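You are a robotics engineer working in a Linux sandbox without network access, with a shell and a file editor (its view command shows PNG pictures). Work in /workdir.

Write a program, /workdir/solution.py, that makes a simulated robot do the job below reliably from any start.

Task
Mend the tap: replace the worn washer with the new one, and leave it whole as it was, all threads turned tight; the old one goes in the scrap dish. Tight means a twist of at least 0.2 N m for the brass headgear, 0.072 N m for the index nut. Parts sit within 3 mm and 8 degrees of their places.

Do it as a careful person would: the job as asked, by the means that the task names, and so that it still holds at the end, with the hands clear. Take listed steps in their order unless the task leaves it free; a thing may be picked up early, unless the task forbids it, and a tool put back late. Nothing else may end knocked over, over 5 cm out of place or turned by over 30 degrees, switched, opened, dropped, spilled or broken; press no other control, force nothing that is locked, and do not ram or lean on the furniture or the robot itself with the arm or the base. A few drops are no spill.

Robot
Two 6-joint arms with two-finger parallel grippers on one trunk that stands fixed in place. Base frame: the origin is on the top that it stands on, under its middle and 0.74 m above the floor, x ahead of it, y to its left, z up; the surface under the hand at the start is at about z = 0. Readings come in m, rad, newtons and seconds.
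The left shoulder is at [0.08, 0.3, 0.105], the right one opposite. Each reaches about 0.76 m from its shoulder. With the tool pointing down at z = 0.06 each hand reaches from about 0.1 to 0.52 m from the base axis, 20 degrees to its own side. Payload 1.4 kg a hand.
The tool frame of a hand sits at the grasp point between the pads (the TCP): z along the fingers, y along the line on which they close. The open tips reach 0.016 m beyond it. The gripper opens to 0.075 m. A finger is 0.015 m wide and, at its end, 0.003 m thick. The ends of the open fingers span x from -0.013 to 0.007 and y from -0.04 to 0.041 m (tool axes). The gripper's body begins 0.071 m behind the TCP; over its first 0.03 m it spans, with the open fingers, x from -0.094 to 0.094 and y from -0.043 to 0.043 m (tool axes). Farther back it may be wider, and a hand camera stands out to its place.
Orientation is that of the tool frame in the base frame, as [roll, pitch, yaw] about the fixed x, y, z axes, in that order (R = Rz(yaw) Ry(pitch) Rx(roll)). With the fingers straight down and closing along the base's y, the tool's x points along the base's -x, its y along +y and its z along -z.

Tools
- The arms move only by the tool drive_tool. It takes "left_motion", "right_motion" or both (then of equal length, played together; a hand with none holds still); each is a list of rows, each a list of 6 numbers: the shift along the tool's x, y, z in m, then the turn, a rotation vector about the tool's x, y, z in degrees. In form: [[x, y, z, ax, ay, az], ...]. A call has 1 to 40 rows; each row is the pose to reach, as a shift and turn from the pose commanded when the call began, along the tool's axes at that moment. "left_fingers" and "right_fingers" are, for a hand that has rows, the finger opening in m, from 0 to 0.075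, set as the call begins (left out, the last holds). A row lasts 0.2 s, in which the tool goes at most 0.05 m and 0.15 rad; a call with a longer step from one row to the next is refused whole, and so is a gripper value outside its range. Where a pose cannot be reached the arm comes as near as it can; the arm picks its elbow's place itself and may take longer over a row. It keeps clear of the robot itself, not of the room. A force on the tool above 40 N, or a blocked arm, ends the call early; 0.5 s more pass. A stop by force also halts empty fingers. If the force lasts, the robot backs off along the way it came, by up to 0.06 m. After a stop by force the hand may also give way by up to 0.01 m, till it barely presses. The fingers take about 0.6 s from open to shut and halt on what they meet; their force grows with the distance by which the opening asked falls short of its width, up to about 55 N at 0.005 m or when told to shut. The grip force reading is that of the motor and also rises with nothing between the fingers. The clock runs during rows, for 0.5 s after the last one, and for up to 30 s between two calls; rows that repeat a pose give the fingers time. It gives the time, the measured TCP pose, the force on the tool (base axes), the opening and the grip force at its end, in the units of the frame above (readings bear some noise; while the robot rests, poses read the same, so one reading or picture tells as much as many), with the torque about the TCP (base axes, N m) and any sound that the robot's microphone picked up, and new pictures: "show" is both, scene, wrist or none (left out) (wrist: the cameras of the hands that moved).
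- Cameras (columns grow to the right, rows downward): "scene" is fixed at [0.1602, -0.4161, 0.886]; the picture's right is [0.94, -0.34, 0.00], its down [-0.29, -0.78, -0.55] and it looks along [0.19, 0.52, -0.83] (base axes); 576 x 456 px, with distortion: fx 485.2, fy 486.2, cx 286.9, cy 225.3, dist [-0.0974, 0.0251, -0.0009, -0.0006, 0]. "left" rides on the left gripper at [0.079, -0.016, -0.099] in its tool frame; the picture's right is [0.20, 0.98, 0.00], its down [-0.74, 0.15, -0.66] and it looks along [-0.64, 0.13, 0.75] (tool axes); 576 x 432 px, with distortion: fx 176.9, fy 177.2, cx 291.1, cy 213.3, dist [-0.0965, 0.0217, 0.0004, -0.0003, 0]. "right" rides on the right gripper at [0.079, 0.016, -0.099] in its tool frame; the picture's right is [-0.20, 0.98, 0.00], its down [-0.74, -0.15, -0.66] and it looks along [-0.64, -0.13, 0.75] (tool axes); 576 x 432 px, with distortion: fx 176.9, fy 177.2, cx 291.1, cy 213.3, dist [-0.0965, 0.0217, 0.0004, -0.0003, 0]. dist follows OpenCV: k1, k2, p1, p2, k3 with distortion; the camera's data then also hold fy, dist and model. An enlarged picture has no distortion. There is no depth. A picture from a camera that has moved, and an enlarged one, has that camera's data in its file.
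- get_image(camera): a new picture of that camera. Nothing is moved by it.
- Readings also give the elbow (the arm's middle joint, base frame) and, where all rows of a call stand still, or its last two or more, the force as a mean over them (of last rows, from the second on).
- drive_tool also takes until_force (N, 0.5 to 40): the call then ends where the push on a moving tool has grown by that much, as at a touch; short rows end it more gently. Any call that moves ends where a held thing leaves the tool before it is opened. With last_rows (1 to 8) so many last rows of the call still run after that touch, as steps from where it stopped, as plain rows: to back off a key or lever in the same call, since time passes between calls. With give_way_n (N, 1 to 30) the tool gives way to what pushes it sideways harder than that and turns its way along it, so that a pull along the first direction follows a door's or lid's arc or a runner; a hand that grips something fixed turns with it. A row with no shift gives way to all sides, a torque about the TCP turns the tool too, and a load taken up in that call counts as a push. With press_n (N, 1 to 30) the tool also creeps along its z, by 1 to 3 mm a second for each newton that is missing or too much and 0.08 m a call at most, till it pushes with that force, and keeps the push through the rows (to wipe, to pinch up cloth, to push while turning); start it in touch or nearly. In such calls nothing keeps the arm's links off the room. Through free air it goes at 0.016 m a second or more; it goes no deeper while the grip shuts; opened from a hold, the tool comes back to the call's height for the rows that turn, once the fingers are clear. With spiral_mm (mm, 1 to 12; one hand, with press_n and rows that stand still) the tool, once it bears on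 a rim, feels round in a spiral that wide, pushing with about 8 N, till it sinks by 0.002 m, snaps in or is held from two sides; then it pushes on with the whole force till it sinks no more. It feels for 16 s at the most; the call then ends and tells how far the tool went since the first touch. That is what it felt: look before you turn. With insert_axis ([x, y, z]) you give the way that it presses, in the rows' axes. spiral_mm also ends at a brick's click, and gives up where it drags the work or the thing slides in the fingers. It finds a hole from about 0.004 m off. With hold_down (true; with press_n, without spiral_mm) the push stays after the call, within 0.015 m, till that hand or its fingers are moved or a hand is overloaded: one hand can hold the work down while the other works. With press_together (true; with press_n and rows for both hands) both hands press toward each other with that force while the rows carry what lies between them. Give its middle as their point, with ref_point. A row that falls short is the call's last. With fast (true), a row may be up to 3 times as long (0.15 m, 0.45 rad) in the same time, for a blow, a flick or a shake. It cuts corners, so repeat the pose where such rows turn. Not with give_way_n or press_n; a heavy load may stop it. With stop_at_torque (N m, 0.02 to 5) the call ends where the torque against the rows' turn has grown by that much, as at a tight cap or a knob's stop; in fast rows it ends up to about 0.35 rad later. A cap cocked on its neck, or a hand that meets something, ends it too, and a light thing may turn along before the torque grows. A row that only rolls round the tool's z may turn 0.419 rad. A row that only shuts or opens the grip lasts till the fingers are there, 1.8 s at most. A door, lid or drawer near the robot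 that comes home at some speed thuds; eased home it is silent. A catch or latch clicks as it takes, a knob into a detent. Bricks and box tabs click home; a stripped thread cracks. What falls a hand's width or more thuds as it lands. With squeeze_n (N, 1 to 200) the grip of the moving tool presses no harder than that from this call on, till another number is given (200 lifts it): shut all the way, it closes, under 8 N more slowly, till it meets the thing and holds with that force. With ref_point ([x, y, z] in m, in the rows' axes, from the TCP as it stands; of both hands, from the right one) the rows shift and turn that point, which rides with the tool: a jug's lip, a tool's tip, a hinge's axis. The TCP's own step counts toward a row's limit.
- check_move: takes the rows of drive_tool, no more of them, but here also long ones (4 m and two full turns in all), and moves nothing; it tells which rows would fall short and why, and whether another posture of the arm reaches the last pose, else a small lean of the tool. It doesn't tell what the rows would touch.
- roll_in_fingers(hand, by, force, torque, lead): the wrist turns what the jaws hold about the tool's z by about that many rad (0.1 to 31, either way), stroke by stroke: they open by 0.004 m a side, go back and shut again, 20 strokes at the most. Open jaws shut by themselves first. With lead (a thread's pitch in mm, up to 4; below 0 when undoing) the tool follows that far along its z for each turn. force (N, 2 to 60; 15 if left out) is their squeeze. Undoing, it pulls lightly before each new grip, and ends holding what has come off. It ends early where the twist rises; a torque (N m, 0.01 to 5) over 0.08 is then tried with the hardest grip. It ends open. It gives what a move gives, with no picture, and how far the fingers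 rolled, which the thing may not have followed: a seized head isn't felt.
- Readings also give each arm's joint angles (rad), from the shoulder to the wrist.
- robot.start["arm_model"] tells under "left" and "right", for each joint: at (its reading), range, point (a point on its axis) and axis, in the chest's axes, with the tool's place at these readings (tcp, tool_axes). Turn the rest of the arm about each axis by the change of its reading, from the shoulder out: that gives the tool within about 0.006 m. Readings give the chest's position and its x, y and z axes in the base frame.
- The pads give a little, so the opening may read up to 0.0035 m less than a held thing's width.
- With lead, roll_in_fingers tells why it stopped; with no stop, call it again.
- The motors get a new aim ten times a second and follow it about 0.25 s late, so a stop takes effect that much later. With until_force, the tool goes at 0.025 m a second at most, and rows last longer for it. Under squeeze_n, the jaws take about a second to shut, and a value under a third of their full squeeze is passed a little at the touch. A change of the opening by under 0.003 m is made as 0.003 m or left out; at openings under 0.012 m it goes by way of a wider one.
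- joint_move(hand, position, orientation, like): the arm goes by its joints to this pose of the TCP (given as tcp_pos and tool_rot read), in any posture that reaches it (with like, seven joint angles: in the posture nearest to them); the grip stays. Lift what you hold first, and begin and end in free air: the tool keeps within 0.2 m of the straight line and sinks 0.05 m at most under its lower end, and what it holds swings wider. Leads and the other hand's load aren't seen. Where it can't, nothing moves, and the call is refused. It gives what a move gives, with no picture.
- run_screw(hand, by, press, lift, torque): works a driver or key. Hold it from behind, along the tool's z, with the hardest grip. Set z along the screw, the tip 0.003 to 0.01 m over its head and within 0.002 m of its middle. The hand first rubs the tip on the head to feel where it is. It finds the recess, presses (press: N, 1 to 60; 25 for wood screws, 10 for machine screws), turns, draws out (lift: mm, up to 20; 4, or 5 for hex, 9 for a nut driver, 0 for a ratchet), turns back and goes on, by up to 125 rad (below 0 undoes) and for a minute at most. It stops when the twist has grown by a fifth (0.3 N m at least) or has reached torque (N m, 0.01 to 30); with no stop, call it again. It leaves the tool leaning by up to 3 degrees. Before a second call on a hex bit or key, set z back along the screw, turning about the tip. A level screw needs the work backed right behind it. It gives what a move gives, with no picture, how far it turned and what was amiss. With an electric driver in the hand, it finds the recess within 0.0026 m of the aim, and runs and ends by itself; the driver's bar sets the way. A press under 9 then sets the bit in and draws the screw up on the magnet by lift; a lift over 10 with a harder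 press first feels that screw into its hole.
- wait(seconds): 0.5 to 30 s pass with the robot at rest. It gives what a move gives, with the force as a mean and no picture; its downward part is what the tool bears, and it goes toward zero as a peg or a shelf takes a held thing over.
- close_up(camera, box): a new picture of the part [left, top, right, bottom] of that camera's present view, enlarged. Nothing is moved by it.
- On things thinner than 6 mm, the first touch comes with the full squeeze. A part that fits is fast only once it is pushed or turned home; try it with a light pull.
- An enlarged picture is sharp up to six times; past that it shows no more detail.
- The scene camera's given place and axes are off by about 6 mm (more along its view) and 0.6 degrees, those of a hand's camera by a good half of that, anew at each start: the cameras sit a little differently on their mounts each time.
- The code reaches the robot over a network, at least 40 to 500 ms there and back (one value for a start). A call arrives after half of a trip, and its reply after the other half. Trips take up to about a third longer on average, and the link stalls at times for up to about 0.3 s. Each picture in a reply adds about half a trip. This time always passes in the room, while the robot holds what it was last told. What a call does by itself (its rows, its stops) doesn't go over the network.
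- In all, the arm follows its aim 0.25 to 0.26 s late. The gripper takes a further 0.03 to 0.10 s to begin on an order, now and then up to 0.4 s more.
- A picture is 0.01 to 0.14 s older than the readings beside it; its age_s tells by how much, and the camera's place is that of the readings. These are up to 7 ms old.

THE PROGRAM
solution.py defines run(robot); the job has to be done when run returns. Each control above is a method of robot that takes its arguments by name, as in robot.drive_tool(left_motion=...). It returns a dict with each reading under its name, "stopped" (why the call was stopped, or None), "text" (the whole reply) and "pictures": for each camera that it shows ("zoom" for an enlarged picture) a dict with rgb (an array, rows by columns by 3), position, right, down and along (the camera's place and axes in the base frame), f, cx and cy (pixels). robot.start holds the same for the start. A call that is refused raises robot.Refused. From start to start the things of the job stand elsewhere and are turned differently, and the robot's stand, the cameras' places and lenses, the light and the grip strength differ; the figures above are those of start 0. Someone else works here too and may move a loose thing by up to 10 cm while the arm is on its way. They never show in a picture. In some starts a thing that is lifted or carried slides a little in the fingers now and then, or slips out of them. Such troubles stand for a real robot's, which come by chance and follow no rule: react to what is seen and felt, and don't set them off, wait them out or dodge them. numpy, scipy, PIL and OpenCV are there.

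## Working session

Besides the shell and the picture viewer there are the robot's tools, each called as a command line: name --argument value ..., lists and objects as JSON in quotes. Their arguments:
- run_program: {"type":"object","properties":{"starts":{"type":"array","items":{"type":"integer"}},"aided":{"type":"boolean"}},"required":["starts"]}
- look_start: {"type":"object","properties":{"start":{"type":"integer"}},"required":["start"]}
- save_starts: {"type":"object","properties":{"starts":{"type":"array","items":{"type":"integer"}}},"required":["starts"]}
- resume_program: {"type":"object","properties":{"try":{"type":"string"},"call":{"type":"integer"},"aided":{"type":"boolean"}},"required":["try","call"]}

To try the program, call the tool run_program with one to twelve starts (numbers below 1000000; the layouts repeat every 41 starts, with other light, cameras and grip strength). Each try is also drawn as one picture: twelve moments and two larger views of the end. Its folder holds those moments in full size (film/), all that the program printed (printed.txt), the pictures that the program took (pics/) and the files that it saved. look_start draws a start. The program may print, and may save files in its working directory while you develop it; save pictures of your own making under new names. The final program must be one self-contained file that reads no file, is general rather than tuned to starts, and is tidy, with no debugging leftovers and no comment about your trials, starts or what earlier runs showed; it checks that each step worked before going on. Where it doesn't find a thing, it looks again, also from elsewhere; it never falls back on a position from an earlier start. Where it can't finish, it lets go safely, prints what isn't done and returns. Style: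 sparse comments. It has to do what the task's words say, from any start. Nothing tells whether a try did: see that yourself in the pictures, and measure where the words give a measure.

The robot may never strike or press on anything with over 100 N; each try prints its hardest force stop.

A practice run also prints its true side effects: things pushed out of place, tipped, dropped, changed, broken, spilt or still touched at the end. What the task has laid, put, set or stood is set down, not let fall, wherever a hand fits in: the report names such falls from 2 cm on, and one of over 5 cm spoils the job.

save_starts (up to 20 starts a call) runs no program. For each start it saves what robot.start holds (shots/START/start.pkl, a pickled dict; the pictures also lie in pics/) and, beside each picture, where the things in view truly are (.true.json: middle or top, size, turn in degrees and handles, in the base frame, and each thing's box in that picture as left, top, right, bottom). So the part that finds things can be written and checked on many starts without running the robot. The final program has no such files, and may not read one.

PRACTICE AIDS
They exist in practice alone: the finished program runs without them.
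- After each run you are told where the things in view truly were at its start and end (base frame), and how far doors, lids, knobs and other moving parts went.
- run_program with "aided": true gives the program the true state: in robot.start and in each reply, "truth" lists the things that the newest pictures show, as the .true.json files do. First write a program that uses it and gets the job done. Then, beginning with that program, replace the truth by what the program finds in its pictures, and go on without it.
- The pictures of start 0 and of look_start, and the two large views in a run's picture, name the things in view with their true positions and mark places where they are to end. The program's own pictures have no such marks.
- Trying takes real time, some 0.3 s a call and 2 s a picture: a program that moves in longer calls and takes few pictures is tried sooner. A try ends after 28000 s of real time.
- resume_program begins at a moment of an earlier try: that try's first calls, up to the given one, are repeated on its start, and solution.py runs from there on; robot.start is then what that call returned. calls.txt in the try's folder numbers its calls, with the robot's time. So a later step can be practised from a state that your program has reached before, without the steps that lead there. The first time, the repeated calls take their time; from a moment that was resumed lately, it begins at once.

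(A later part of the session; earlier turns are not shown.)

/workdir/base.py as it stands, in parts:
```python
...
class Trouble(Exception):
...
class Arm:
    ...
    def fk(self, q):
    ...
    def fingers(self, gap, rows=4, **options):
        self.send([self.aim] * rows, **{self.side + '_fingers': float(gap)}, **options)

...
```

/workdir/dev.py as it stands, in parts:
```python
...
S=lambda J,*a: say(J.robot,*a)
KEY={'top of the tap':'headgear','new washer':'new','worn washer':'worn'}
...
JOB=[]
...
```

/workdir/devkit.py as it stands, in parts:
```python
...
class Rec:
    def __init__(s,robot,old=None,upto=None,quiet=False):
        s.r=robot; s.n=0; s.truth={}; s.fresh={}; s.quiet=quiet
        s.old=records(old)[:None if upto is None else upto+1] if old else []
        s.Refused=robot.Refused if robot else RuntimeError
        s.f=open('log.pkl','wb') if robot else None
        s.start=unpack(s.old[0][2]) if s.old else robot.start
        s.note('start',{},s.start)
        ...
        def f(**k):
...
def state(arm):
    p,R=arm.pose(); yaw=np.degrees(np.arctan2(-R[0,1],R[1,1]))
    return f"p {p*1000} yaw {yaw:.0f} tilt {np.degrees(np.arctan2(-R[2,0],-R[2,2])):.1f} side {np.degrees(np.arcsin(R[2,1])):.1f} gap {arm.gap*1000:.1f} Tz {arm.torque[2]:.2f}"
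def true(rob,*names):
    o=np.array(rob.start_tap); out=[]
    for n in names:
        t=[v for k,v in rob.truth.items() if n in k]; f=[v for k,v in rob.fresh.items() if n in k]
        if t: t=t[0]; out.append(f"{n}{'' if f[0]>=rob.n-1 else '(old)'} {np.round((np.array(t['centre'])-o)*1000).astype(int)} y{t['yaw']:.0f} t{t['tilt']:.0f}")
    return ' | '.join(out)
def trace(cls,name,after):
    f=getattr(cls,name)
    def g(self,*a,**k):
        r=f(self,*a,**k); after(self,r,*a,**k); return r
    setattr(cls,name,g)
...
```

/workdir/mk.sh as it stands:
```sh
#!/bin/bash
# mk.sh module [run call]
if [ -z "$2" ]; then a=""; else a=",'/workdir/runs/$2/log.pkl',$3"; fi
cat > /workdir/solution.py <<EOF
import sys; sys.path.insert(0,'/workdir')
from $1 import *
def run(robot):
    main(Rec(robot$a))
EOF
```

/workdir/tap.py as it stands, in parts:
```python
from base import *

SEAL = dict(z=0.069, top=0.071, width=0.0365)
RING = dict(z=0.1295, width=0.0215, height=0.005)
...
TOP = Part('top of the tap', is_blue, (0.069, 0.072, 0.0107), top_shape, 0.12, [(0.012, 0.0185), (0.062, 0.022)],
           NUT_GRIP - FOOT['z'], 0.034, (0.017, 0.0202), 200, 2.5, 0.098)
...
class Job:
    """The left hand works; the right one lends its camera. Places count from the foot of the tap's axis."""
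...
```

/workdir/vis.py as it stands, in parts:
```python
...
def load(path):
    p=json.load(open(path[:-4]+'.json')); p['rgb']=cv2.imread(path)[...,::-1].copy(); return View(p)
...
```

run_program --starts '[17,18]' --aided true

```text
start 17: the program ran to its end; ended at 601 s after 296 calls; force stops 0; side effects: none; picture: runs/031_start17/film.png
truly, at the start (base frame, m): new washer middle [0.419, -0.112, 0.029], turned -112.0 degrees; brass headgear middle [0.375, 0.1, 0.1], turned -90.0 degrees; chrome shroud middle [0.375, 0.1, 0.086], turned -90.0 degrees; cross handle middle [0.375, 0.1, 0.121], turned -90.0 degrees; marker ring middle [0.375, 0.1, 0.129], turned -90.0 degrees; index nut middle [0.375, 0.1, 0.139], turned -90.0 degrees; tap scrap top [0.375, 0.275, 0.013], turned -90.0 degrees; red shorts middle [0.411, -0.294, 0.033], its own corners (two of the hem, then the upper outer ends) [[0.363, -0.284, 0.001], [0.369, -0.402, 0.001], [0.478, -0.414, 0.005], [0.504, -0.266, 0.003]], the middle of its top edge [0.433, -0.371, 0.001], 18% lying open; scrap dish middle [0.375, 0.275, 0.02], turned -90.0 degrees; spare tap body middle [0.358, 0.1, 0.039], turned -90.0 degrees; tap mending board middle [0.345, 0.1, 0.005], turned -90.0 degrees; teal t-shirt middle [0.419, 0.525, 0.035], its own corners (two of the hem, then the upper outer ends) [[0.338, 0.53, 0.002], [0.414, 0.548, 0.001], [0.435, 0.427, 0.001], [0.358, 0.598, 0.003]], the middle of its top edge [0.511, 0.472, 0.002], 17% lying open; tea towel middle [0.723, -0.258, 0.191], its own corners [[0.857, -0.249, 0.087], [0.611, -0.246, 0.066], [0.593, -0.27, 0.082], [0.835, -0.264, 0.065]], 10% lying open; tap leaflet middle [0.69, 0.113, 0.133], turned -79.0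 degrees
truly, at the end (base frame, m): brass headgear middle [0.375, 0.1, 0.1], turned -66.0 degrees; chrome shroud middle [0.374, 0.1, 0.086], turned -66.0 degrees; cross handle middle [0.375, 0.1, 0.121], turned -90.0 degrees; marker ring middle [0.375, 0.1, 0.129], turned -90.0 degrees; index nut middle [0.375, 0.1, 0.139], turned -108.0 degrees; worn washer middle [0.374, 0.275, 0.033], turned -61.0 degrees; tap scrap top [0.375, 0.275, 0.013], turned -90.0 degrees; spare tap body middle [0.358, 0.1, 0.039], turned -90.0 degrees; tap mending board middle [0.345, 0.1, 0.005], turned -90.0 degrees; scrap dish middle [0.375, 0.275, 0.02], turned -90.0 degrees; red shorts middle [0.411, -0.294, 0.033], its own corners (two of the hem, then the upper outer ends) [[0.363, -0.284, 0.001], [0.369, -0.402, 0.001], [0.478, -0.414, 0.004], [0.504, -0.266, 0.003]], the middle of its top edge [0.433, -0.371, 0.001], 18% lying open; tap leaflet middle [0.69, 0.113, 0.133], turned -79.0 degrees; tea towel middle [0.723, -0.258, 0.191], its own corners [[0.857, -0.249, 0.087], [0.611, -0.246, 0.066], [0.593, -0.27, 0.082], [0.835, -0.264, 0.065]], 10% lying open

start 18: the program ran to its end; ended at 612 s after 278 calls; force stops 0; side effects: none; picture: runs/031_start18/film.png
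truly, at the start (base frame, m): new washer middle [0.395, -0.006, 0.029], turned -170.0 degrees; brass headgear middle [0.375, 0.15, 0.1], turned -90.0 degrees; chrome shroud middle [0.375, 0.15, 0.086], turned -90.0 degrees; cross handle middle [0.375, 0.15, 0.121], turned -90.0 degrees; marker ring middle [0.375, 0.15, 0.129], turned -90.0 degrees; index nut middle [0.375, 0.15, 0.139], turned -90.0 degrees; tap scrap top [0.375, 0.325, 0.013], turned -90.0 degrees; red shorts middle [0.412, -0.245, 0.033], its own corners (two of the hem, then the upper outer ends) [[0.363, -0.234, 0.001], [0.369, -0.352, 0.001], [0.478, -0.364, 0.004], [0.504, -0.216, 0.003]], the middle of its top edge [0.433, -0.321, 0.001], 18% lying open; scrap dish middle [0.375, 0.325, 0.02], turned -90.0 degrees; spare tap body middle [0.358, 0.15, 0.039], turned -90.0 degrees; tap mending board middle [0.345, 0.15, 0.005], turned -90.0 degrees; tap leaflet middle [0.652, 0.161, 0.133], turned -89.0 degrees; teal t-shirt middle [0.419, 0.575, 0.035], its own corners (two of the hem, then the upper outer ends) [[0.338, 0.58, 0.002], [0.414, 0.598, 0.001], [0.435, 0.477, 0.001], [0.358, 0.648, 0.003]], the middle of its top edge [0.511, 0.522, 0.002], 17% lying open; tea towel middle [0.722, -0.211, 0.191], its own corners [[0.856, -0.2, 0.088], [0.611, -0.2, 0.066], [0.593, -0.222, 0.082], [0.833, -0.216, 0.065]], 10% lying open
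truly, at the end (base frame, m): brass headgear middle [0.375, 0.15, 0.1], turned -67.0 degrees; chrome shroud middle [0.375, 0.15, 0.086], turned -66.0 degrees; cross handle middle [0.375, 0.15, 0.121], turned -90.0 degrees; marker ring middle [0.375, 0.15, 0.129], turned -90.0 degrees; index nut middle [0.375, 0.15, 0.139], turned -122.0 degrees; worn washer middle [0.374, 0.324, 0.033], turned -60.0 degrees; tap scrap top [0.375, 0.325, 0.013], turned -90.0 degrees; spare tap body middle [0.358, 0.15, 0.039], turned -90.0 degrees; tap mending board middle [0.345, 0.15, 0.005], turned -90.0 degrees; scrap dish middle [0.375, 0.325, 0.02], turned -90.0 degrees; red shorts middle [0.412, -0.245, 0.033], its own corners (two of the hem, then the upper outer ends) [[0.363, -0.234, 0.001], [0.369, -0.352, 0.001], [0.478, -0.364, 0.004], [0.504, -0.216, 0.003]], the middle of its top edge [0.433, -0.321, 0.001], 18% lying open; tap leaflet middle [0.652, 0.161, 0.133], turned -89.0 degrees; tea towel middle [0.722, -0.211, 0.191], its own corners [[0.856, -0.2, 0.088], [0.611, -0.2, 0.066], [0.593, -0.222, 0.082], [0.833, -0.216, 0.065]], 10% lying open
```

```bash
cd /workdir && for s in 17 18; do echo "== $s"; cut -c1-200 runs/031_start$s/dev.txt | grep 'LOST\|spot\|confirm\|stem\|pull\|##\|nut 1\|stance\|False' ; cat runs/031_start$s/printed.txt; done
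cat > build.py <<'EOF'
"""Joins base.py and tap.py into the one file solution.py, without the lines that serve the logging."""
import re
b, t = open('/workdir/base.py').read(), open('/workdir/tap.py').read()
t = t.replace('from base import *\n\n', '')
s = b + '\n' + t
s = re.sub(r'^ +self\.(scores|best) = .*\n', '', s, flags=re.M)
s = re.sub(r'\n+(?=(def|class) )', '\n\n\n', s)
open('/workdir/solution.py', 'w').write(s)
EOF
python build.py && python -c "import solution" && wc -l solution.py
```

```text
== 17
82 confirm top of the tap [43.3 57.  23. ] up [  0.   0. 100.] [17.] headgear [44 57 64] y-20 t0
94 stance [  0.1 174.8  13. ] 0.0
103 spot worn washer [  1. 175.   9.] up [  0.   0. 100.] [35.] worn [ -1 175  33] y-61 t0
113 confirm new washer [  44.  -210.1    9. ] up [  0.   0. 100.] [30.] new [  44 -212   29] y-112 t0
113 spot new washer [  44.  -210.1    9. ] up [  0.   0. 100.] [30.] new [  44 -212   29] y-112 t0
113 stance [  44.  -210.1   39.5] 0.0
118 confirm new washer [  45.2 -211.1    9. ] up [  0.   0. 100.] [27.] new [  44 -212   29] y-112 t0
161 sink 0.07 False p [ 0.4 -0.5 72.7] yaw -32 tilt 25.1 side 0.2 gap 6.8 Tz 0.03
173 stem new washer 0.08499999999999999 True [26.5 95.   0.1 -0.   0.1]
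173 stem new washer 0.10099999999999999 False [ 3.3  0.  -2.9  1.  -1.9]
177 spot top of the tap [42.4 56.9 23. ] up [  0.   0. 100.] [31.] headgear [44 57 64] y-20 t0
178 stance [42.4 56.9 99.8] 22.232753291421513
183 confirm top of the tap [43.4 56.9 23. ] up [  0.   0. 100.] [19.] headgear [44 57 64] y-20 t0
206 nut 140.7 headgear [  0   0 105] y-53 t0 | handle [  0   0 126] y-52 t0 | nut [  0   0 144] y-50 t0
207 nut 140.7 headgear [  0   0 105] y-53 t0 | handle [  0   0 126] y-52 t0 | nut [  0   0 144] y-50 t0
257 nut 135.2 headgear [  0   0 101] y128 t0 | handle [  0   0 122] y129 t0 | nut [  0   0 140] y131 t0
291 pull 26 26 0.45 headgear [  0   0 100] y-66 t0 | handle [  0   0 121] y-90 t0 | nut [  0   0 139] y-108 t0
== 18
80 confirm top of the tap [41.4 57.3 23. ] up [  0.   0. 100.] [21.] headgear [41 58 64] y-17 t0
96 stance [ -1.4 174.9  13. ] 0.0
109 spot worn washer [  1.3 175.1   9. ] up [  0.   0. 100.] [40.] worn [ -1 174  33] y-60 t0
115 spot new washer [  21.6 -156.1    9. ] up [  0.   0. 100.] [40.] new [  20 -156   29] y-170 t0
115 stance [  21.6 -156.1   39.5] 0.0
120 confirm new washer [  21.8 -156.     9. ] up [  0.   0. 100.] [34.] new [  20 -156   29] y-170 t0
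153 stem new washer 0.08499999999999999 True [31.5 95.   0.3 -0.1  0.2]
153 stem new washer 0.10099999999999999 False [ 2.   0.  -2.1  0.7 -0.6]
157 spot top of the tap [39.9 58.3 23. ] up [  0.   0. 100.] [32.] headgear [41 58 64] y-17 t0
158 stance [39.9 58.3 99.8] 25.156802550433625
163 confirm top of the tap [41.2 57.  23. ] up [  0.   0. 100.] [21.] headgear [41 58 64] y-17 t0
196 nut 140.8 headgear [  0   0 105] y-54 t0 | handle [  0   0 126] y-53 t0 | nut [  0   0 144] y-51 t0
197 nut 140.8 headgear [  0   0 105] y-54 t0 | handle [  0   0 126] y-53 t0 | nut [  0   0 144] y-51 t0
241 nut 135.2 headgear [  0   0 101] y126 t0 | handle [  0   0 122] y127 t0 | nut [  0   0 140] y129 t0
273 pull 24 24 0.46 headgear [  0   0 100] y-67 t0 | handle [  0   0 121] y-90 t0 | nut [  0   0 139] y-122 t0
1399 solution.py
```

run_program --starts '[19,41]'

```text
start 19: the program ran to its end; ended at 606 s after 292 calls; force stops 0; side effects: none; picture: runs/032_start19/film.png
truly, at the start (base frame, m): new washer middle [0.362, -0.121, 0.029], turned -72.0 degrees; chrome shroud middle [0.325, 0.1, 0.086], turned -90.0 degrees; cross handle middle [0.325, 0.1, 0.121], turned -90.0 degrees; marker ring middle [0.325, 0.1, 0.129], turned -90.0 degrees; index nut middle [0.325, 0.1, 0.139], turned -90.0 degrees; tap scrap top [0.325, 0.275, 0.013], turned -90.0 degrees; red shorts middle [0.362, -0.295, 0.033], its own corners (two of the hem, then the upper outer ends) [[0.313, -0.284, 0.001], [0.319, -0.402, 0.001], [0.428, -0.414, 0.004], [0.454, -0.266, 0.003]], the middle of its top edge [0.383, -0.371, 0.001], 18% lying open; scrap dish middle [0.325, 0.275, 0.02], turned -90.0 degrees; spare tap body middle [0.308, 0.1, 0.039], turned -90.0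 degrees; tap mending board middle [0.295, 0.1, 0.005], turned -90.0 degrees; teal t-shirt middle [0.369, 0.525, 0.035], its own corners (two of the hem, then the upper outer ends) [[0.288, 0.53, 0.002], [0.364, 0.548, 0.001], [0.385, 0.427, 0.001], [0.308, 0.598, 0.003]], the middle of its top edge [0.461, 0.472, 0.002], 17% lying open; tap leaflet middle [0.61, 0.109, 0.133], turned -91.0 degrees; tea towel middle [0.672, -0.261, 0.191], its own corners [[0.806, -0.25, 0.088], [0.561, -0.25, 0.066], [0.543, -0.272, 0.082], [0.783, -0.266, 0.065]], 10% lying open; tea towel middle [0.734, -0.259, -0.104], its own corners [[0.877, -0.249, -0.205], [0.611, -0.246, -0.229], [0.592, -0.265, -0.205], [0.863, -0.268, -0.225]], 10% lying open
truly, at the end (base frame, m): brass headgear middle [0.325, 0.1, 0.1], turned -63.0 degrees; chrome shroud middle [0.325, 0.101, 0.086], turned -63.0 degrees; cross handle middle [0.325, 0.1, 0.121], turned -88.0 degrees; marker ring middle [0.325, 0.1, 0.129], turned -88.0 degrees; index nut middle [0.325, 0.1, 0.139], turned -105.0 degrees; worn washer middle [0.326, 0.275, 0.033], turned -58.0 degrees; tap scrap top [0.325, 0.275, 0.013], turned -90.0 degrees; spare tap body middle [0.308, 0.1, 0.039], turned -90.0 degrees; tap mending board middle [0.295, 0.1, 0.005], turned -90.0 degrees; red shorts middle [0.362, -0.295, 0.033], its own corners (two of the hem, then the upper outer ends) [[0.313, -0.284, 0.001], [0.319, -0.402, 0.001], [0.428, -0.414, 0.004], [0.454, -0.266, 0.003]], the middle of its top edge [0.383, -0.371, 0.001], 18% lying open; scrap dish middle [0.325, 0.275, 0.02], turned -90.0 degrees; tap leaflet middle [0.61, 0.109, 0.133], turned -91.0 degrees; tea towel middle [0.672, -0.261, 0.191], its own corners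 [[0.806, -0.25, 0.088], [0.561, -0.25, 0.066], [0.543, -0.272, 0.082], [0.783, -0.266, 0.065]], 10% lying open

start 41: the program ran to its end; ended at 601 s after 291 calls; force stops 0; side effects: none; picture: runs/032_start41/film.png
truly, at the start (base frame, m): new washer middle [0.433, -0.032, 0.029], turned -34.0 degrees; chrome shroud middle [0.375, 0.1, 0.086], turned -90.0 degrees; cross handle middle [0.375, 0.1, 0.121], turned -90.0 degrees; marker ring middle [0.375, 0.1, 0.129], turned -90.0 degrees; index nut middle [0.375, 0.1, 0.139], turned -90.0 degrees; tap scrap top [0.375, 0.275, 0.013], turned -90.0 degrees; red shorts middle [0.411, -0.294, 0.033], its own corners (two of the hem, then the upper outer ends) [[0.363, -0.284, 0.001], [0.369, -0.402, 0.001], [0.478, -0.414, 0.005], [0.504, -0.266, 0.003]], the middle of its top edge [0.433, -0.371, 0.001], 18% lying open; scrap dish middle [0.375, 0.275, 0.02], turned -90.0 degrees; spare tap body middle [0.358, 0.1, 0.039], turned -90.0 degrees; tap mending board middle [0.345, 0.1, 0.005], turned -90.0 degrees; teal t-shirt middle [0.419, 0.525, 0.035], its own corners (two of the hem, then the upper outer ends) [[0.338, 0.53, 0.002], [0.414, 0.548, 0.001], [0.435, 0.427, 0.001], [0.358, 0.598, 0.003]], the middle of its top edge [0.511, 0.472, 0.002], 17% lying open; tea towel middle [0.722, -0.261, 0.191], its own corners [[0.856, -0.25, 0.088], [0.611, -0.25, 0.066], [0.593, -0.272, 0.082], [0.833, -0.266, 0.065]], 10% lying open; tap leaflet middle [0.673, 0.097, 0.133], turned -91.0 degrees; tea towel middle [0.784, -0.259, -0.104], its own corners [[0.927, -0.249, -0.205], [0.661, -0.246, -0.229], [0.642, -0.265, -0.205], [0.913, -0.268, -0.225]], 10% lying open
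truly, at the end (base frame, m): brass headgear middle [0.375, 0.1, 0.1], turned -66.0 degrees; chrome shroud middle [0.375, 0.1, 0.086], turned -66.0 degrees; cross handle middle [0.375, 0.1, 0.121], turned -90.0 degrees; marker ring middle [0.375, 0.1, 0.129], turned -90.0 degrees; index nut middle [0.375, 0.1, 0.139], turned -105.0 degrees; worn washer middle [0.376, 0.276, 0.033], turned -61.0 degrees; tap scrap top [0.375, 0.275, 0.013], turned -90.0 degrees; spare tap body middle [0.358, 0.1, 0.039], turned -90.0 degrees; tap mending board middle [0.345, 0.1, 0.005], turned -90.0 degrees; scrap dish middle [0.375, 0.275, 0.02], turned -90.0 degrees; red shorts middle [0.411, -0.294, 0.033], its own corners (two of the hem, then the upper outer ends) [[0.363, -0.284, 0.001], [0.369, -0.402, 0.001], [0.478, -0.414, 0.004], [0.504, -0.266, 0.003]], the middle of its top edge [0.433, -0.371, 0.001], 18% lying open; tap leaflet middle [0.673, 0.097, 0.133], turned -91.0 degrees; tea towel middle [0.722, -0.261, 0.191], its own corners [[0.856, -0.25, 0.088], [0.611, -0.25, 0.066], [0.593, -0.272, 0.082], [0.833, -0.266, 0.065]], 10% lying open
```

View /workdir/runs/032_start19/film.png

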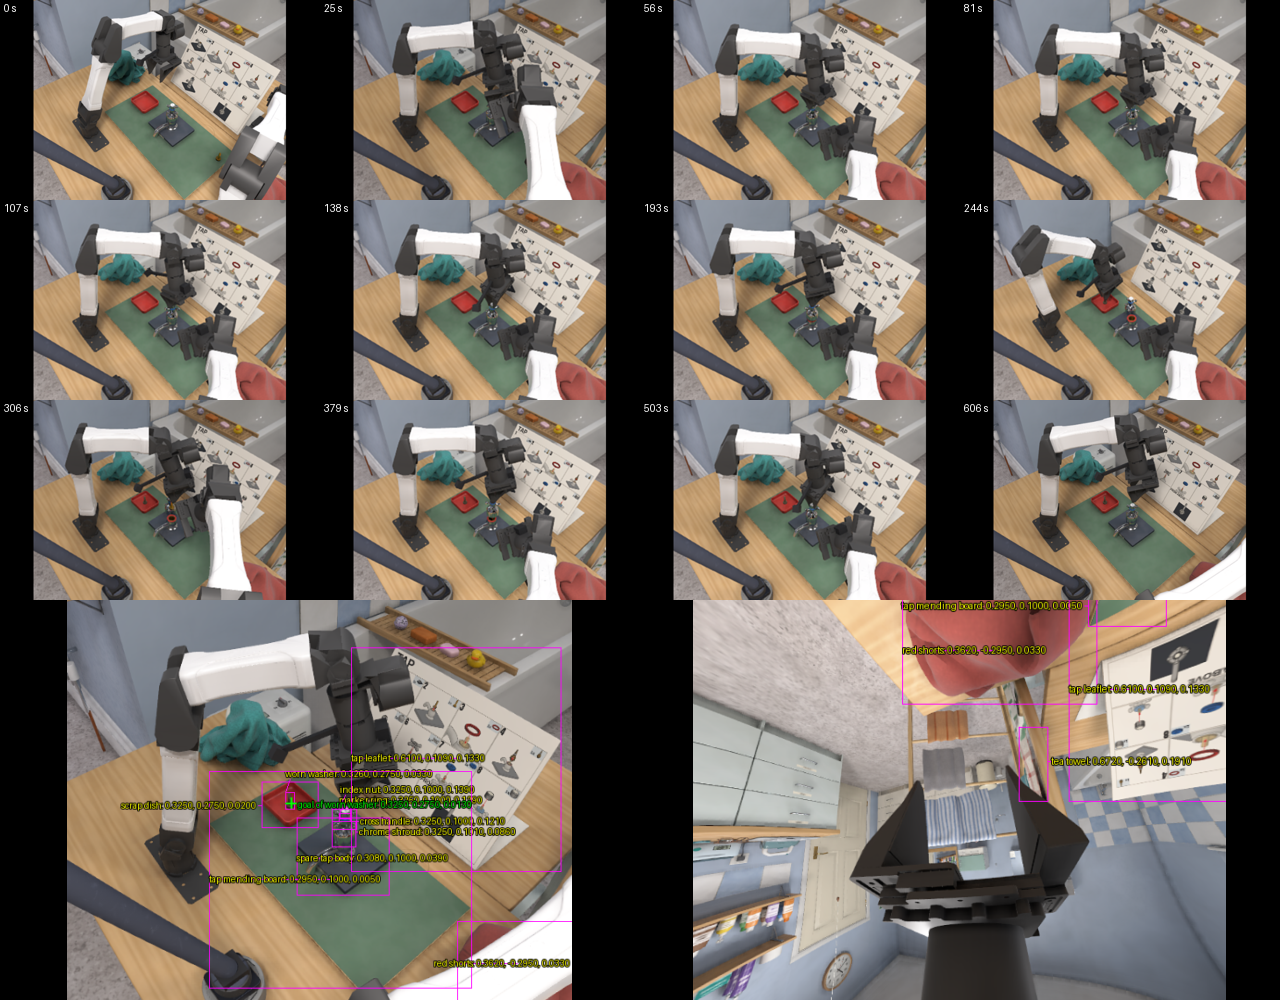

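```bash
cd /workdir && cp solution.py solution_v3.py && cp base.py base_v3.py && cp tap.py tap_v3.py && ls runs/032_start19 runs/032_start19/film && tail -5 runs/032_start19/calls.txt
```

```text
runs/032_start19:
calls.txt
film
film.png
pics
printed.txt
solution.py

runs/032_start19/film:
00_0s.png
01_25s.png
02_56s.png
03_81s.png
04_107s.png
05_138s.png
06_193s.png
07_244s.png
08_306s.png
09_379s.png
10_503s.png
11_606s.png
288 595.1 s close_up
289 596.8 s drive_tool
290 598.7 s drive_tool
291 602.0 s drive_tool
292 606.3 s drive_tool
```

```bash
cd /workdir && cat > dev7.py <<'EOF'
"""Deliberate drops: the fingers open and shut again after the held part has been carried a given way."""
import dev, json, fcntl, os
from dev import *
PLAN=[]; WAY=[0.0]; STOP=['top_seated']
def plan(rob):
    if rob.old:
        p=json.load(open(os.path.dirname(rob.path)+'/plan.json'))
    else:
        with open('/workdir/scen.txt','r+') as f:
            fcntl.flock(f,fcntl.LOCK_EX); L=f.read().split('\n'); f.seek(0); f.truncate(); f.write('\n'.join(L[1:]))
        p=json.loads(L[0])
    if rob.r is not None: json.dump(p,open('plan.json','w'))
    PLAN[:]=p; print('plan',p)
STEP=['']
for n in ['open_tap','remove_washer','fit_washer','close_tap']:
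    def wrap_step(n=n,f=getattr(Job,n)):
        def g(J): STEP[0]=n; return f(J)
        setattr(Job,n,g)
    wrap_step()
trace(Job,'hold',lambda J,r,*a: WAY.__setitem__(0,0.0))
_send=Arm.send
def send(arm,aims,**o):
    if arm.held and PLAN and PLAN[0][0]==STEP[0]:
        last=arm.aim
        for k,q in enumerate(aims):
            WAY[0]+=np.linalg.norm(arm.fk(q)[0]-arm.fk(last)[0]); last=q
            if WAY[0]>PLAN[0][1]:
                PLAN.pop(0); held=arm.held
                _send(arm,list(aims[:k+1])+[q]*2); arm.held=None
                S(JOB[-1],'!! DROP',held.name,state(arm))
                arm.fingers(arm.gap+0.012,3); arm.fingers(0); arm.held=held
                S(JOB[-1],'!! DROPPED',state(arm),true(arm.robot,KEY[held.name],*(['nut'] if held is TOP else [])))
                return _send(arm,[q])
    return _send(arm,aims,**o)
Arm.send=send
def screw_in(J): raise Trouble('the test is over')
def main(rob):
    plan(rob)
    if STOP: Job.screw_in=screw_in
    dev.main(rob)
EOF
sed -i 's/s.r=robot; s.n=0;/s.r=robot; s.path=old; s.n=0;/' devkit.py
cat > scen.txt <<'EOF'
[["remove_washer",0.14],["fit_washer",0.06],["close_tap",0.02]]
[["open_tap",0.11],["fit_washer",0.2]]
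[["remove_washer",0.02],["fit_washer",0.012],["close_tap",0.06]]
[["fit_washer",0.14],["close_tap",0.17]]
EOF
./mk.sh dev7 && python -c "import dev7"
```

```text
(no output)
```

run_program --starts '[42,43,45,46]' --aided true

```text
start 42: the program ran to its end; ended at 251 s after 119 calls; force stops 0; side effects: none; picture: runs/033_start42/film.png
truly, at the start (base frame, m): new washer middle [0.463, 0.051, 0.029], turned 140.0 degrees; brass headgear middle [0.375, 0.2, 0.1], turned -90.0 degrees; chrome shroud middle [0.375, 0.2, 0.086], turned -90.0 degrees; cross handle middle [0.375, 0.2, 0.121], turned -90.0 degrees; marker ring middle [0.375, 0.2, 0.129], turned -90.0 degrees; index nut middle [0.375, 0.2, 0.139], turned -90.0 degrees; tap scrap top [0.375, 0.375, 0.013], turned -90.0 degrees; red shorts middle [0.412, -0.195, 0.033], its own corners (two of the hem, then the upper outer ends) [[0.363, -0.184, 0.001], [0.369, -0.302, 0.001], [0.478, -0.314, 0.004], [0.504, -0.166, 0.003]], the middle of its top edge [0.433, -0.271, 0.001], 18% lying open; scrap dish middle [0.375, 0.375, 0.02], turned -90.0 degrees; spare tap body middle [0.358, 0.2, 0.039], turned -90.0 degrees; tap mending board middle [0.345, 0.2, 0.005], turned -90.0 degrees; tap leaflet middle [0.656, 0.23, 0.133], turned -89.0 degrees; teal t-shirt middle [0.419, 0.625, 0.035], its own corners (two of the hem, then the upper outer ends) [[0.338, 0.63, 0.002], [0.414, 0.648, 0.001], [0.435, 0.527, 0.001], [0.358, 0.698, 0.003]], the middle of its top edge [0.511, 0.572, 0.002], 17% lying open; tea towel middle [0.722, -0.161, 0.191], its own corners [[0.856, -0.15, 0.088], [0.611, -0.15, 0.066], [0.593, -0.172, 0.082], [0.833, -0.166, 0.065]], 10% lying open
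truly, at the end (base frame, m): new washer middle [0.463, 0.051, 0.029], turned 140.0 degrees; fibre seal middle [0.374, 0.199, 0.069], turned -90.0 degrees; brass headgear middle [0.46, 0.267, 0.029], turned 33.0 degrees; chrome shroud middle [0.463, 0.263, 0.031], turned 28.0 degrees; cross handle middle [0.451, 0.286, 0.031], turned 33.0 degrees; marker ring middle [0.447, 0.294, 0.032], turned 33.0 degrees; index nut middle [0.443, 0.302, 0.034], turned 33.0 degrees; worn washer middle [0.375, 0.2, 0.065], turned -89.0 degrees; tap scrap top [0.375, 0.375, 0.013], turned -90.0 degrees; spare tap body middle [0.358, 0.2, 0.039], turned -90.0 degrees; tap mending board middle [0.345, 0.2, 0.005], turned -90.0 degrees; tap leaflet middle [0.656, 0.23, 0.133], turned -89.0 degrees; scrap dish middle [0.375, 0.375, 0.02], turned -90.0 degrees; red shorts middle [0.412, -0.195, 0.033], its own corners (two of the hem, then the upper outer ends) [[0.363, -0.184, 0.001], [0.369, -0.302, 0.001], [0.478, -0.314, 0.004], [0.504, -0.166, 0.003]], the middle of its top edge [0.433, -0.271, 0.001], 18% lying open
plan [['open_tap', 0.11], ['fit_washer', 0.2]]
LOST top of the tap at call 87
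Stopped, as the top of the tap was not found. Not done: take the top off the tap; put the worn washer in the scrap dish; fit the new washer; screw the top back in; tighten both threads

start 43: the program crashed; ended at 309 s after 150 calls; force stops 0; side effects: none; picture: runs/033_start43/film.png
truly, at the start (base frame, m): new washer middle [0.439, -0.003, 0.029], turned -88.0 degrees; brass headgear middle [0.375, 0.2, 0.1], turned -90.0 degrees; chrome shroud middle [0.375, 0.2, 0.086], turned -90.0 degrees; cross handle middle [0.375, 0.2, 0.121], turned -90.0 degrees; marker ring middle [0.375, 0.2, 0.129], turned -90.0 degrees; index nut middle [0.375, 0.2, 0.139], turned -90.0 degrees; tap scrap top [0.375, 0.375, 0.013], turned -90.0 degrees; red shorts middle [0.412, -0.195, 0.033], its own corners (two of the hem, then the upper outer ends) [[0.363, -0.184, 0.001], [0.369, -0.302, 0.001], [0.478, -0.314, 0.004], [0.504, -0.166, 0.003]], the middle of its top edge [0.433, -0.271, 0.001], 18% lying open; spare tap body middle [0.358, 0.2, 0.039], turned -90.0 degrees; scrap dish middle [0.375, 0.375, 0.02], turned -90.0 degrees; tap mending board middle [0.345, 0.2, 0.005], turned -90.0 degrees; tap leaflet middle [0.678, 0.213, 0.133], turned -82.0 degrees; teal t-shirt middle [0.419, 0.625, 0.035], its own corners (two of the hem, then the upper outer ends) [[0.338, 0.63, 0.002], [0.414, 0.648, 0.001], [0.435, 0.527, 0.001], [0.358, 0.698, 0.003]], the middle of its top edge [0.511, 0.572, 0.002], 17% lying open; tea towel middle [0.722, -0.161, 0.191], its own corners [[0.856, -0.15, 0.088], [0.611, -0.15, 0.066], [0.593, -0.172, 0.082], [0.833, -0.166, 0.065]], 10% lying open
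truly, at the end (base frame, m): new washer middle [0.477, -0.076, 0.007], turned -168.0 degrees; fibre seal middle [0.375, 0.2, 0.069], turned -90.0 degrees; chrome shroud middle [0.417, 0.254, 0.051], turned -16.0 degrees; cross handle middle [0.417, 0.254, 0.085], turned -14.0 degrees; index nut middle [0.417, 0.254, 0.103], turned -12.0 degrees; worn washer middle [0.375, 0.374, 0.033], turned -60.0 degrees; tap scrap top [0.375, 0.375, 0.013], turned -90.0 degrees; red shorts middle [0.412, -0.195, 0.033], its own corners (two of the hem, then the upper outer ends) [[0.363, -0.184, 0.001], [0.369, -0.302, 0.001], [0.478, -0.314, 0.004], [0.504, -0.166, 0.003]], the middle of its top edge [0.433, -0.271, 0.001], 18% lying open; tea towel middle [0.722, -0.161, 0.191], its own corners [[0.856, -0.15, 0.088], [0.611, -0.15, 0.066], [0.593, -0.172, 0.082], [0.833, -0.166, 0.065]], 10% lying open; spare tap body middle [0.358, 0.2, 0.039], turned -90.0 degrees; tap mending board middle [0.345, 0.2, 0.005], turned -90.0 degrees; tap leaflet middle [0.678, 0.213, 0.133], turned -82.0 degrees; tea towel middle [0.784, -0.159, -0.104], its own corners [[0.927, -0.149, -0.205], [0.661, -0.146, -0.229], [0.642, -0.165, -0.205], [0.913, -0.168, -0.225]], 10% lying open
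plan [['fit_washer', 0.14], ['close_tap', 0.17]]
LOST new washer at call 139
Traceback (most recent call last):
  File "solution.py", line 4, in run
    main(Rec(robot))
    ~~~~^^^^^^^^^^^^
  File "/workdir/dev7.py", line 40, in main
    dev.main(rob)
    ~~~~~~~~^^^^^
  File "/workdir/dev.py", line 37, in main
    tap.run(rob)
    ~~~~~~~^^^^^
  File "/workdir/tap.py", line 895, in run
    steps[0][1]()
    ~~~~~~~~~~~^^
  File "/workdir/dev7.py", line 17, in g
    def g(J): STEP[0]=n; return f(J)
                                ~^^^
  File "/workdir/tap.py", line 864, in fit_washer
    self.carry(NEW, self.seat_washer, self.washer_seated)
    ~~~~~~~~~~^^^^^^^^^^^^^^^^^^^^^^^^^^^^^^^^^^^^^^^^^^^
  File "/workdir/tap.py", line 629, in carry
    first() if first and not attempt else self.fetch(part)
                                          ~~~~~~~~~~^^^^^^
  File "/workdir/devkit.py", line 58, in g
    r=f(self,*a,**k); after(self,r,*a,**k); return r
  File "/workdir/tap.py", line 613, in fetch
    P, up = self.search(part.name, lambda view, near: self.spot(part, view, near), near)
            ~~~~~~~~~~~^^^^^^^^^^^^^^^^^^^^^^^^^^^^^^^^^^^^^^^^^^^^^^^^^^^^^^^^^^^^^^^^^
  File "/workdir/tap.py", line 475, in search
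    found = find(self.look(), np.array(place if near is None else near))
  File "/workdir/tap.py", line 613, in <lambda>
    P, up = self.search(part.name, lambda view, near: self.spot(part, view, near), near)
                                                      ~~~~~~~~~^^^^^^^^^^^^^^^^^^
  File "/workdir/devkit.py", line 58, in g
    r=f(self,*a,**k); after(self,r,*a,**k); return r
  File "/workdir/tap.py", line 466, in spot
    self.look()
    ~~~~~~~~~^^
  File "/workdir/devkit.py", line 58, in g
    r=f(self,*a,**k); after(self,r,*a,**k); return r
  File "/workdir/tap.py", line 326, in look
    v = fit_bench(seen, rough=True)
  File "/workdir/base.py", line 196, in fit_bench
    score = (sample(G, shifts + uv + n) - sample(G, shifts + uv - n)).sum(1)
             ~~~~~~^^^^^^^^^^^^^^^^^^^^
  File "/workdir/base.py", line 90, in sample
    uv = uv.reshape(-1, shape[-1], 2)
ValueError: cannot reshape array of size 0 into shape (0,2)

start 45: the program crashed; ended at 295 s after 142 calls; force stops 0; side effects: tap jumper old was dropped, not set down; picture: runs/033_start45/film.png
truly, at the start (base frame, m): new washer middle [0.312, -0.143, 0.029], turned -22.0 degrees; chrome shroud middle [0.375, 0.1, 0.086], turned -90.0 degrees; cross handle middle [0.375, 0.1, 0.121], turned -90.0 degrees; marker ring middle [0.375, 0.1, 0.129], turned -90.0 degrees; index nut middle [0.375, 0.1, 0.139], turned -90.0 degrees; tap scrap top [0.375, 0.275, 0.013], turned -90.0 degrees; red shorts middle [0.41, -0.294, 0.033], its own corners (two of the hem, then the upper outer ends) [[0.363, -0.284, 0.001], [0.369, -0.402, 0.001], [0.478, -0.414, 0.005], [0.504, -0.266, 0.003]], the middle of its top edge [0.433, -0.371, 0.001], 18% lying open; scrap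 dish middle [0.375, 0.275, 0.02], turned -90.0 degrees; spare tap body middle [0.358, 0.1, 0.039], turned -90.0 degrees; tap mending board middle [0.345, 0.1, 0.005], turned -90.0 degrees; teal t-shirt middle [0.419, 0.525, 0.035], its own corners (two of the hem, then the upper outer ends) [[0.338, 0.53, 0.002], [0.414, 0.548, 0.001], [0.435, 0.427, 0.001], [0.358, 0.598, 0.003]], the middle of its top edge [0.511, 0.472, 0.002], 17% lying open; tap leaflet middle [0.655, 0.121, 0.133], turned -85.0 degrees; tea towel middle [0.722, -0.261, 0.191], its own corners [[0.856, -0.25, 0.088], [0.611, -0.25, 0.066], [0.593, -0.272, 0.082], [0.833, -0.266, 0.065]], 10% lying open
truly, at the end (base frame, m): fibre seal middle [0.375, 0.1, 0.069], turned -90.0 degrees; brass headgear middle [0.417, 0.156, 0.064], turned -15.0 degrees; chrome shroud middle [0.417, 0.156, 0.051], turned -15.0 degrees; cross handle middle [0.417, 0.156, 0.085], turned -13.0 degrees; marker ring middle [0.417, 0.156, 0.093], turned -13.0 degrees; index nut middle [0.417, 0.156, 0.103], turned -11.0 degrees; worn washer middle [0.27, 0.155, 0.016], turned -95.0 degrees; tap scrap top [0.375, 0.275, 0.013], turned -90.0 degrees; spare tap body middle [0.358, 0.1, 0.039], turned -90.0 degrees; red shorts middle [0.411, -0.294, 0.033], its own corners (two of the hem, then the upper outer ends) [[0.363, -0.284, 0.001], [0.369, -0.402, 0.001], [0.478, -0.414, 0.005], [0.504, -0.266, 0.003]], the middle of its top edge [0.433, -0.371, 0.001], 18% lying open; tap mending board middle [0.345, 0.1, 0.005], turned -90.0 degrees; tap leaflet middle [0.655, 0.121, 0.133], turned -85.0 degrees; tea towel middle [0.722, -0.261, 0.191], its own corners [[0.856, -0.25, 0.088], [0.611, -0.25, 0.066], [0.593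, -0.272, 0.082], [0.833, -0.266, 0.065]], 10% lying open; scrap dish middle [0.375, 0.275, 0.02], turned -90.0 degrees
plan [['remove_washer', 0.14], ['fit_washer', 0.06], ['close_tap', 0.02]]
LOST worn washer at call 100
Traceback (most recent call last):
  File "solution.py", line 4, in run
    main(Rec(robot))
    ~~~~^^^^^^^^^^^^
  File "/workdir/dev7.py", line 40, in main
    dev.main(rob)
    ~~~~~~~~^^^^^
  File "/workdir/dev.py", line 37, in main
    tap.run(rob)
    ~~~~~~~^^^^^
  File "/workdir/tap.py", line 895, in run
    steps[0][1]()
    ~~~~~~~~~~~^^
  File "/workdir/dev7.py", line 17, in g
    def g(J): STEP[0]=n; return f(J)
                                ~^^^
  File "/workdir/tap.py", line 861, in remove_washer
    self.carry(WORN, self.scrap_worn, self.worn_scrapped, self.draw_worn)
    ~~~~~~~~~~^^^^^^^^^^^^^^^^^^^^^^^^^^^^^^^^^^^^^^^^^^^^^^^^^^^^^^^^^^^
  File "/workdir/tap.py", line 629, in carry
    first() if first and not attempt else self.fetch(part)
                                          ~~~~~~~~~~^^^^^^
  File "/workdir/devkit.py", line 58, in g
    r=f(self,*a,**k); after(self,r,*a,**k); return r
  File "/workdir/tap.py", line 613, in fetch
    P, up = self.search(part.name, lambda view, near: self.spot(part, view, near), near)
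            ~~~~~~~~~~~^^^^^^^^^^^^^^^^^^^^^^^^^^^^^^^^^^^^^^^^^^^^^^^^^^^^^^^^^^^^^^^^^
  File "/workdir/tap.py", line 475, in search
    found = find(self.look(), np.array(place if near is None else near))
                 ~~~~~~~~~^^
  File "/workdir/devkit.py", line 58, in g
    r=f(self,*a,**k); after(self,r,*a,**k); return r
  File "/workdir/tap.py", line 326, in look
    v = fit_bench(seen, rough=True)
  File "/workdir/base.py", line 196, in fit_bench
    score = (sample(G, shifts + uv + n) - sample(G, shifts + uv - n)).sum(1)
             ~~~~~~^^^^^^^^^^^^^^^^^^^^
  File "/workdir/base.py", line 90, in sample
    uv = uv.reshape(-1, shape[-1], 2)
ValueError: cannot reshape array of size 0 into shape (0,2)

start 46: the program ran to its end; ended at 424 s after 225 calls; force stops 0; side effects: none; picture: runs/033_start46/film.png
truly, at the start (base frame, m): new washer middle [0.392, 0.039, 0.029], turned 69.0 degrees; brass headgear middle [0.375, 0.2, 0.1], turned -90.0 degrees; chrome shroud middle [0.375, 0.2, 0.086], turned -90.0 degrees; cross handle middle [0.375, 0.2, 0.121], turned -90.0 degrees; marker ring middle [0.375, 0.2, 0.129], turned -90.0 degrees; index nut middle [0.375, 0.2, 0.139], turned -90.0 degrees; tap scrap top [0.375, 0.375, 0.013], turned -90.0 degrees; red shorts middle [0.412, -0.195, 0.033], its own corners (two of the hem, then the upper outer ends) [[0.363, -0.184, 0.001], [0.369, -0.302, 0.001], [0.478, -0.314, 0.004], [0.504, -0.166, 0.003]], the middle of its top edge [0.433, -0.271, 0.001], 18% lying open; spare tap body middle [0.358, 0.2, 0.039], turned -90.0 degrees; scrap dish middle [0.375, 0.375, 0.02], turned -90.0 degrees; tap mending board middle [0.345, 0.2, 0.005], turned -90.0 degrees; tap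 leaflet middle [0.66, 0.239, 0.133], turned -87.0 degrees; teal t-shirt middle [0.419, 0.625, 0.035], its own corners (two of the hem, then the upper outer ends) [[0.338, 0.63, 0.002], [0.414, 0.648, 0.001], [0.435, 0.527, 0.001], [0.358, 0.698, 0.003]], the middle of its top edge [0.511, 0.572, 0.002], 17% lying open; tea towel middle [0.722, -0.161, 0.191], its own corners [[0.856, -0.15, 0.088], [0.611, -0.15, 0.066], [0.593, -0.172, 0.082], [0.833, -0.166, 0.065]], 10% lying open
truly, at the end (base frame, m): new washer middle [0.375, 0.2, 0.065], turned 89.0 degrees; fibre seal middle [0.375, 0.2, 0.069], turned -90.0 degrees; brass headgear middle [0.522, 0.267, 0.021], turned -58.0 degrees; chrome shroud middle [0.512, 0.261, 0.023], turned -60.0 degrees; cross handle middle [0.54, 0.277, 0.022], turned -58.0 degrees; marker ring middle [0.548, 0.281, 0.023], turned -58.0 degrees; index nut middle [0.556, 0.286, 0.023], turned -58.0 degrees; worn washer middle [0.373, 0.374, 0.033], turned -60.0 degrees; tap scrap top [0.375, 0.375, 0.013], turned -90.0 degrees; spare tap body middle [0.358, 0.2, 0.039], turned -90.0 degrees; tap mending board middle [0.345, 0.2, 0.005], turned -90.0 degrees; tap leaflet middle [0.66, 0.239, 0.133], turned -87.0 degrees; scrap dish middle [0.375, 0.375, 0.02], turned -90.0 degrees; red shorts middle [0.412, -0.195, 0.033], its own corners (two of the hem, then the upper outer ends) [[0.363, -0.184, 0.001], [0.369, -0.302, 0.001], [0.478, -0.314, 0.004], [0.504, -0.166, 0.003]], the middle of its top edge [0.433, -0.271, 0.001], 18% lying open; tea towel middle [0.722, -0.161, 0.191], its own corners [[0.856, -0.15, 0.088], [0.611, -0.15, 0.066], [0.593, -0.172, 0.082], [0.833, -0.166, 0.065]], 10% lying open
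plan [['remove_washer', 0.02], ['fit_washer', 0.012], ['close_tap', 0.06]]
LOST worn washer at call 103
LOST top of the tap at call 204
Stopped, as the top of the tap was not found. Not done: screw the top back in; tighten both threads
```

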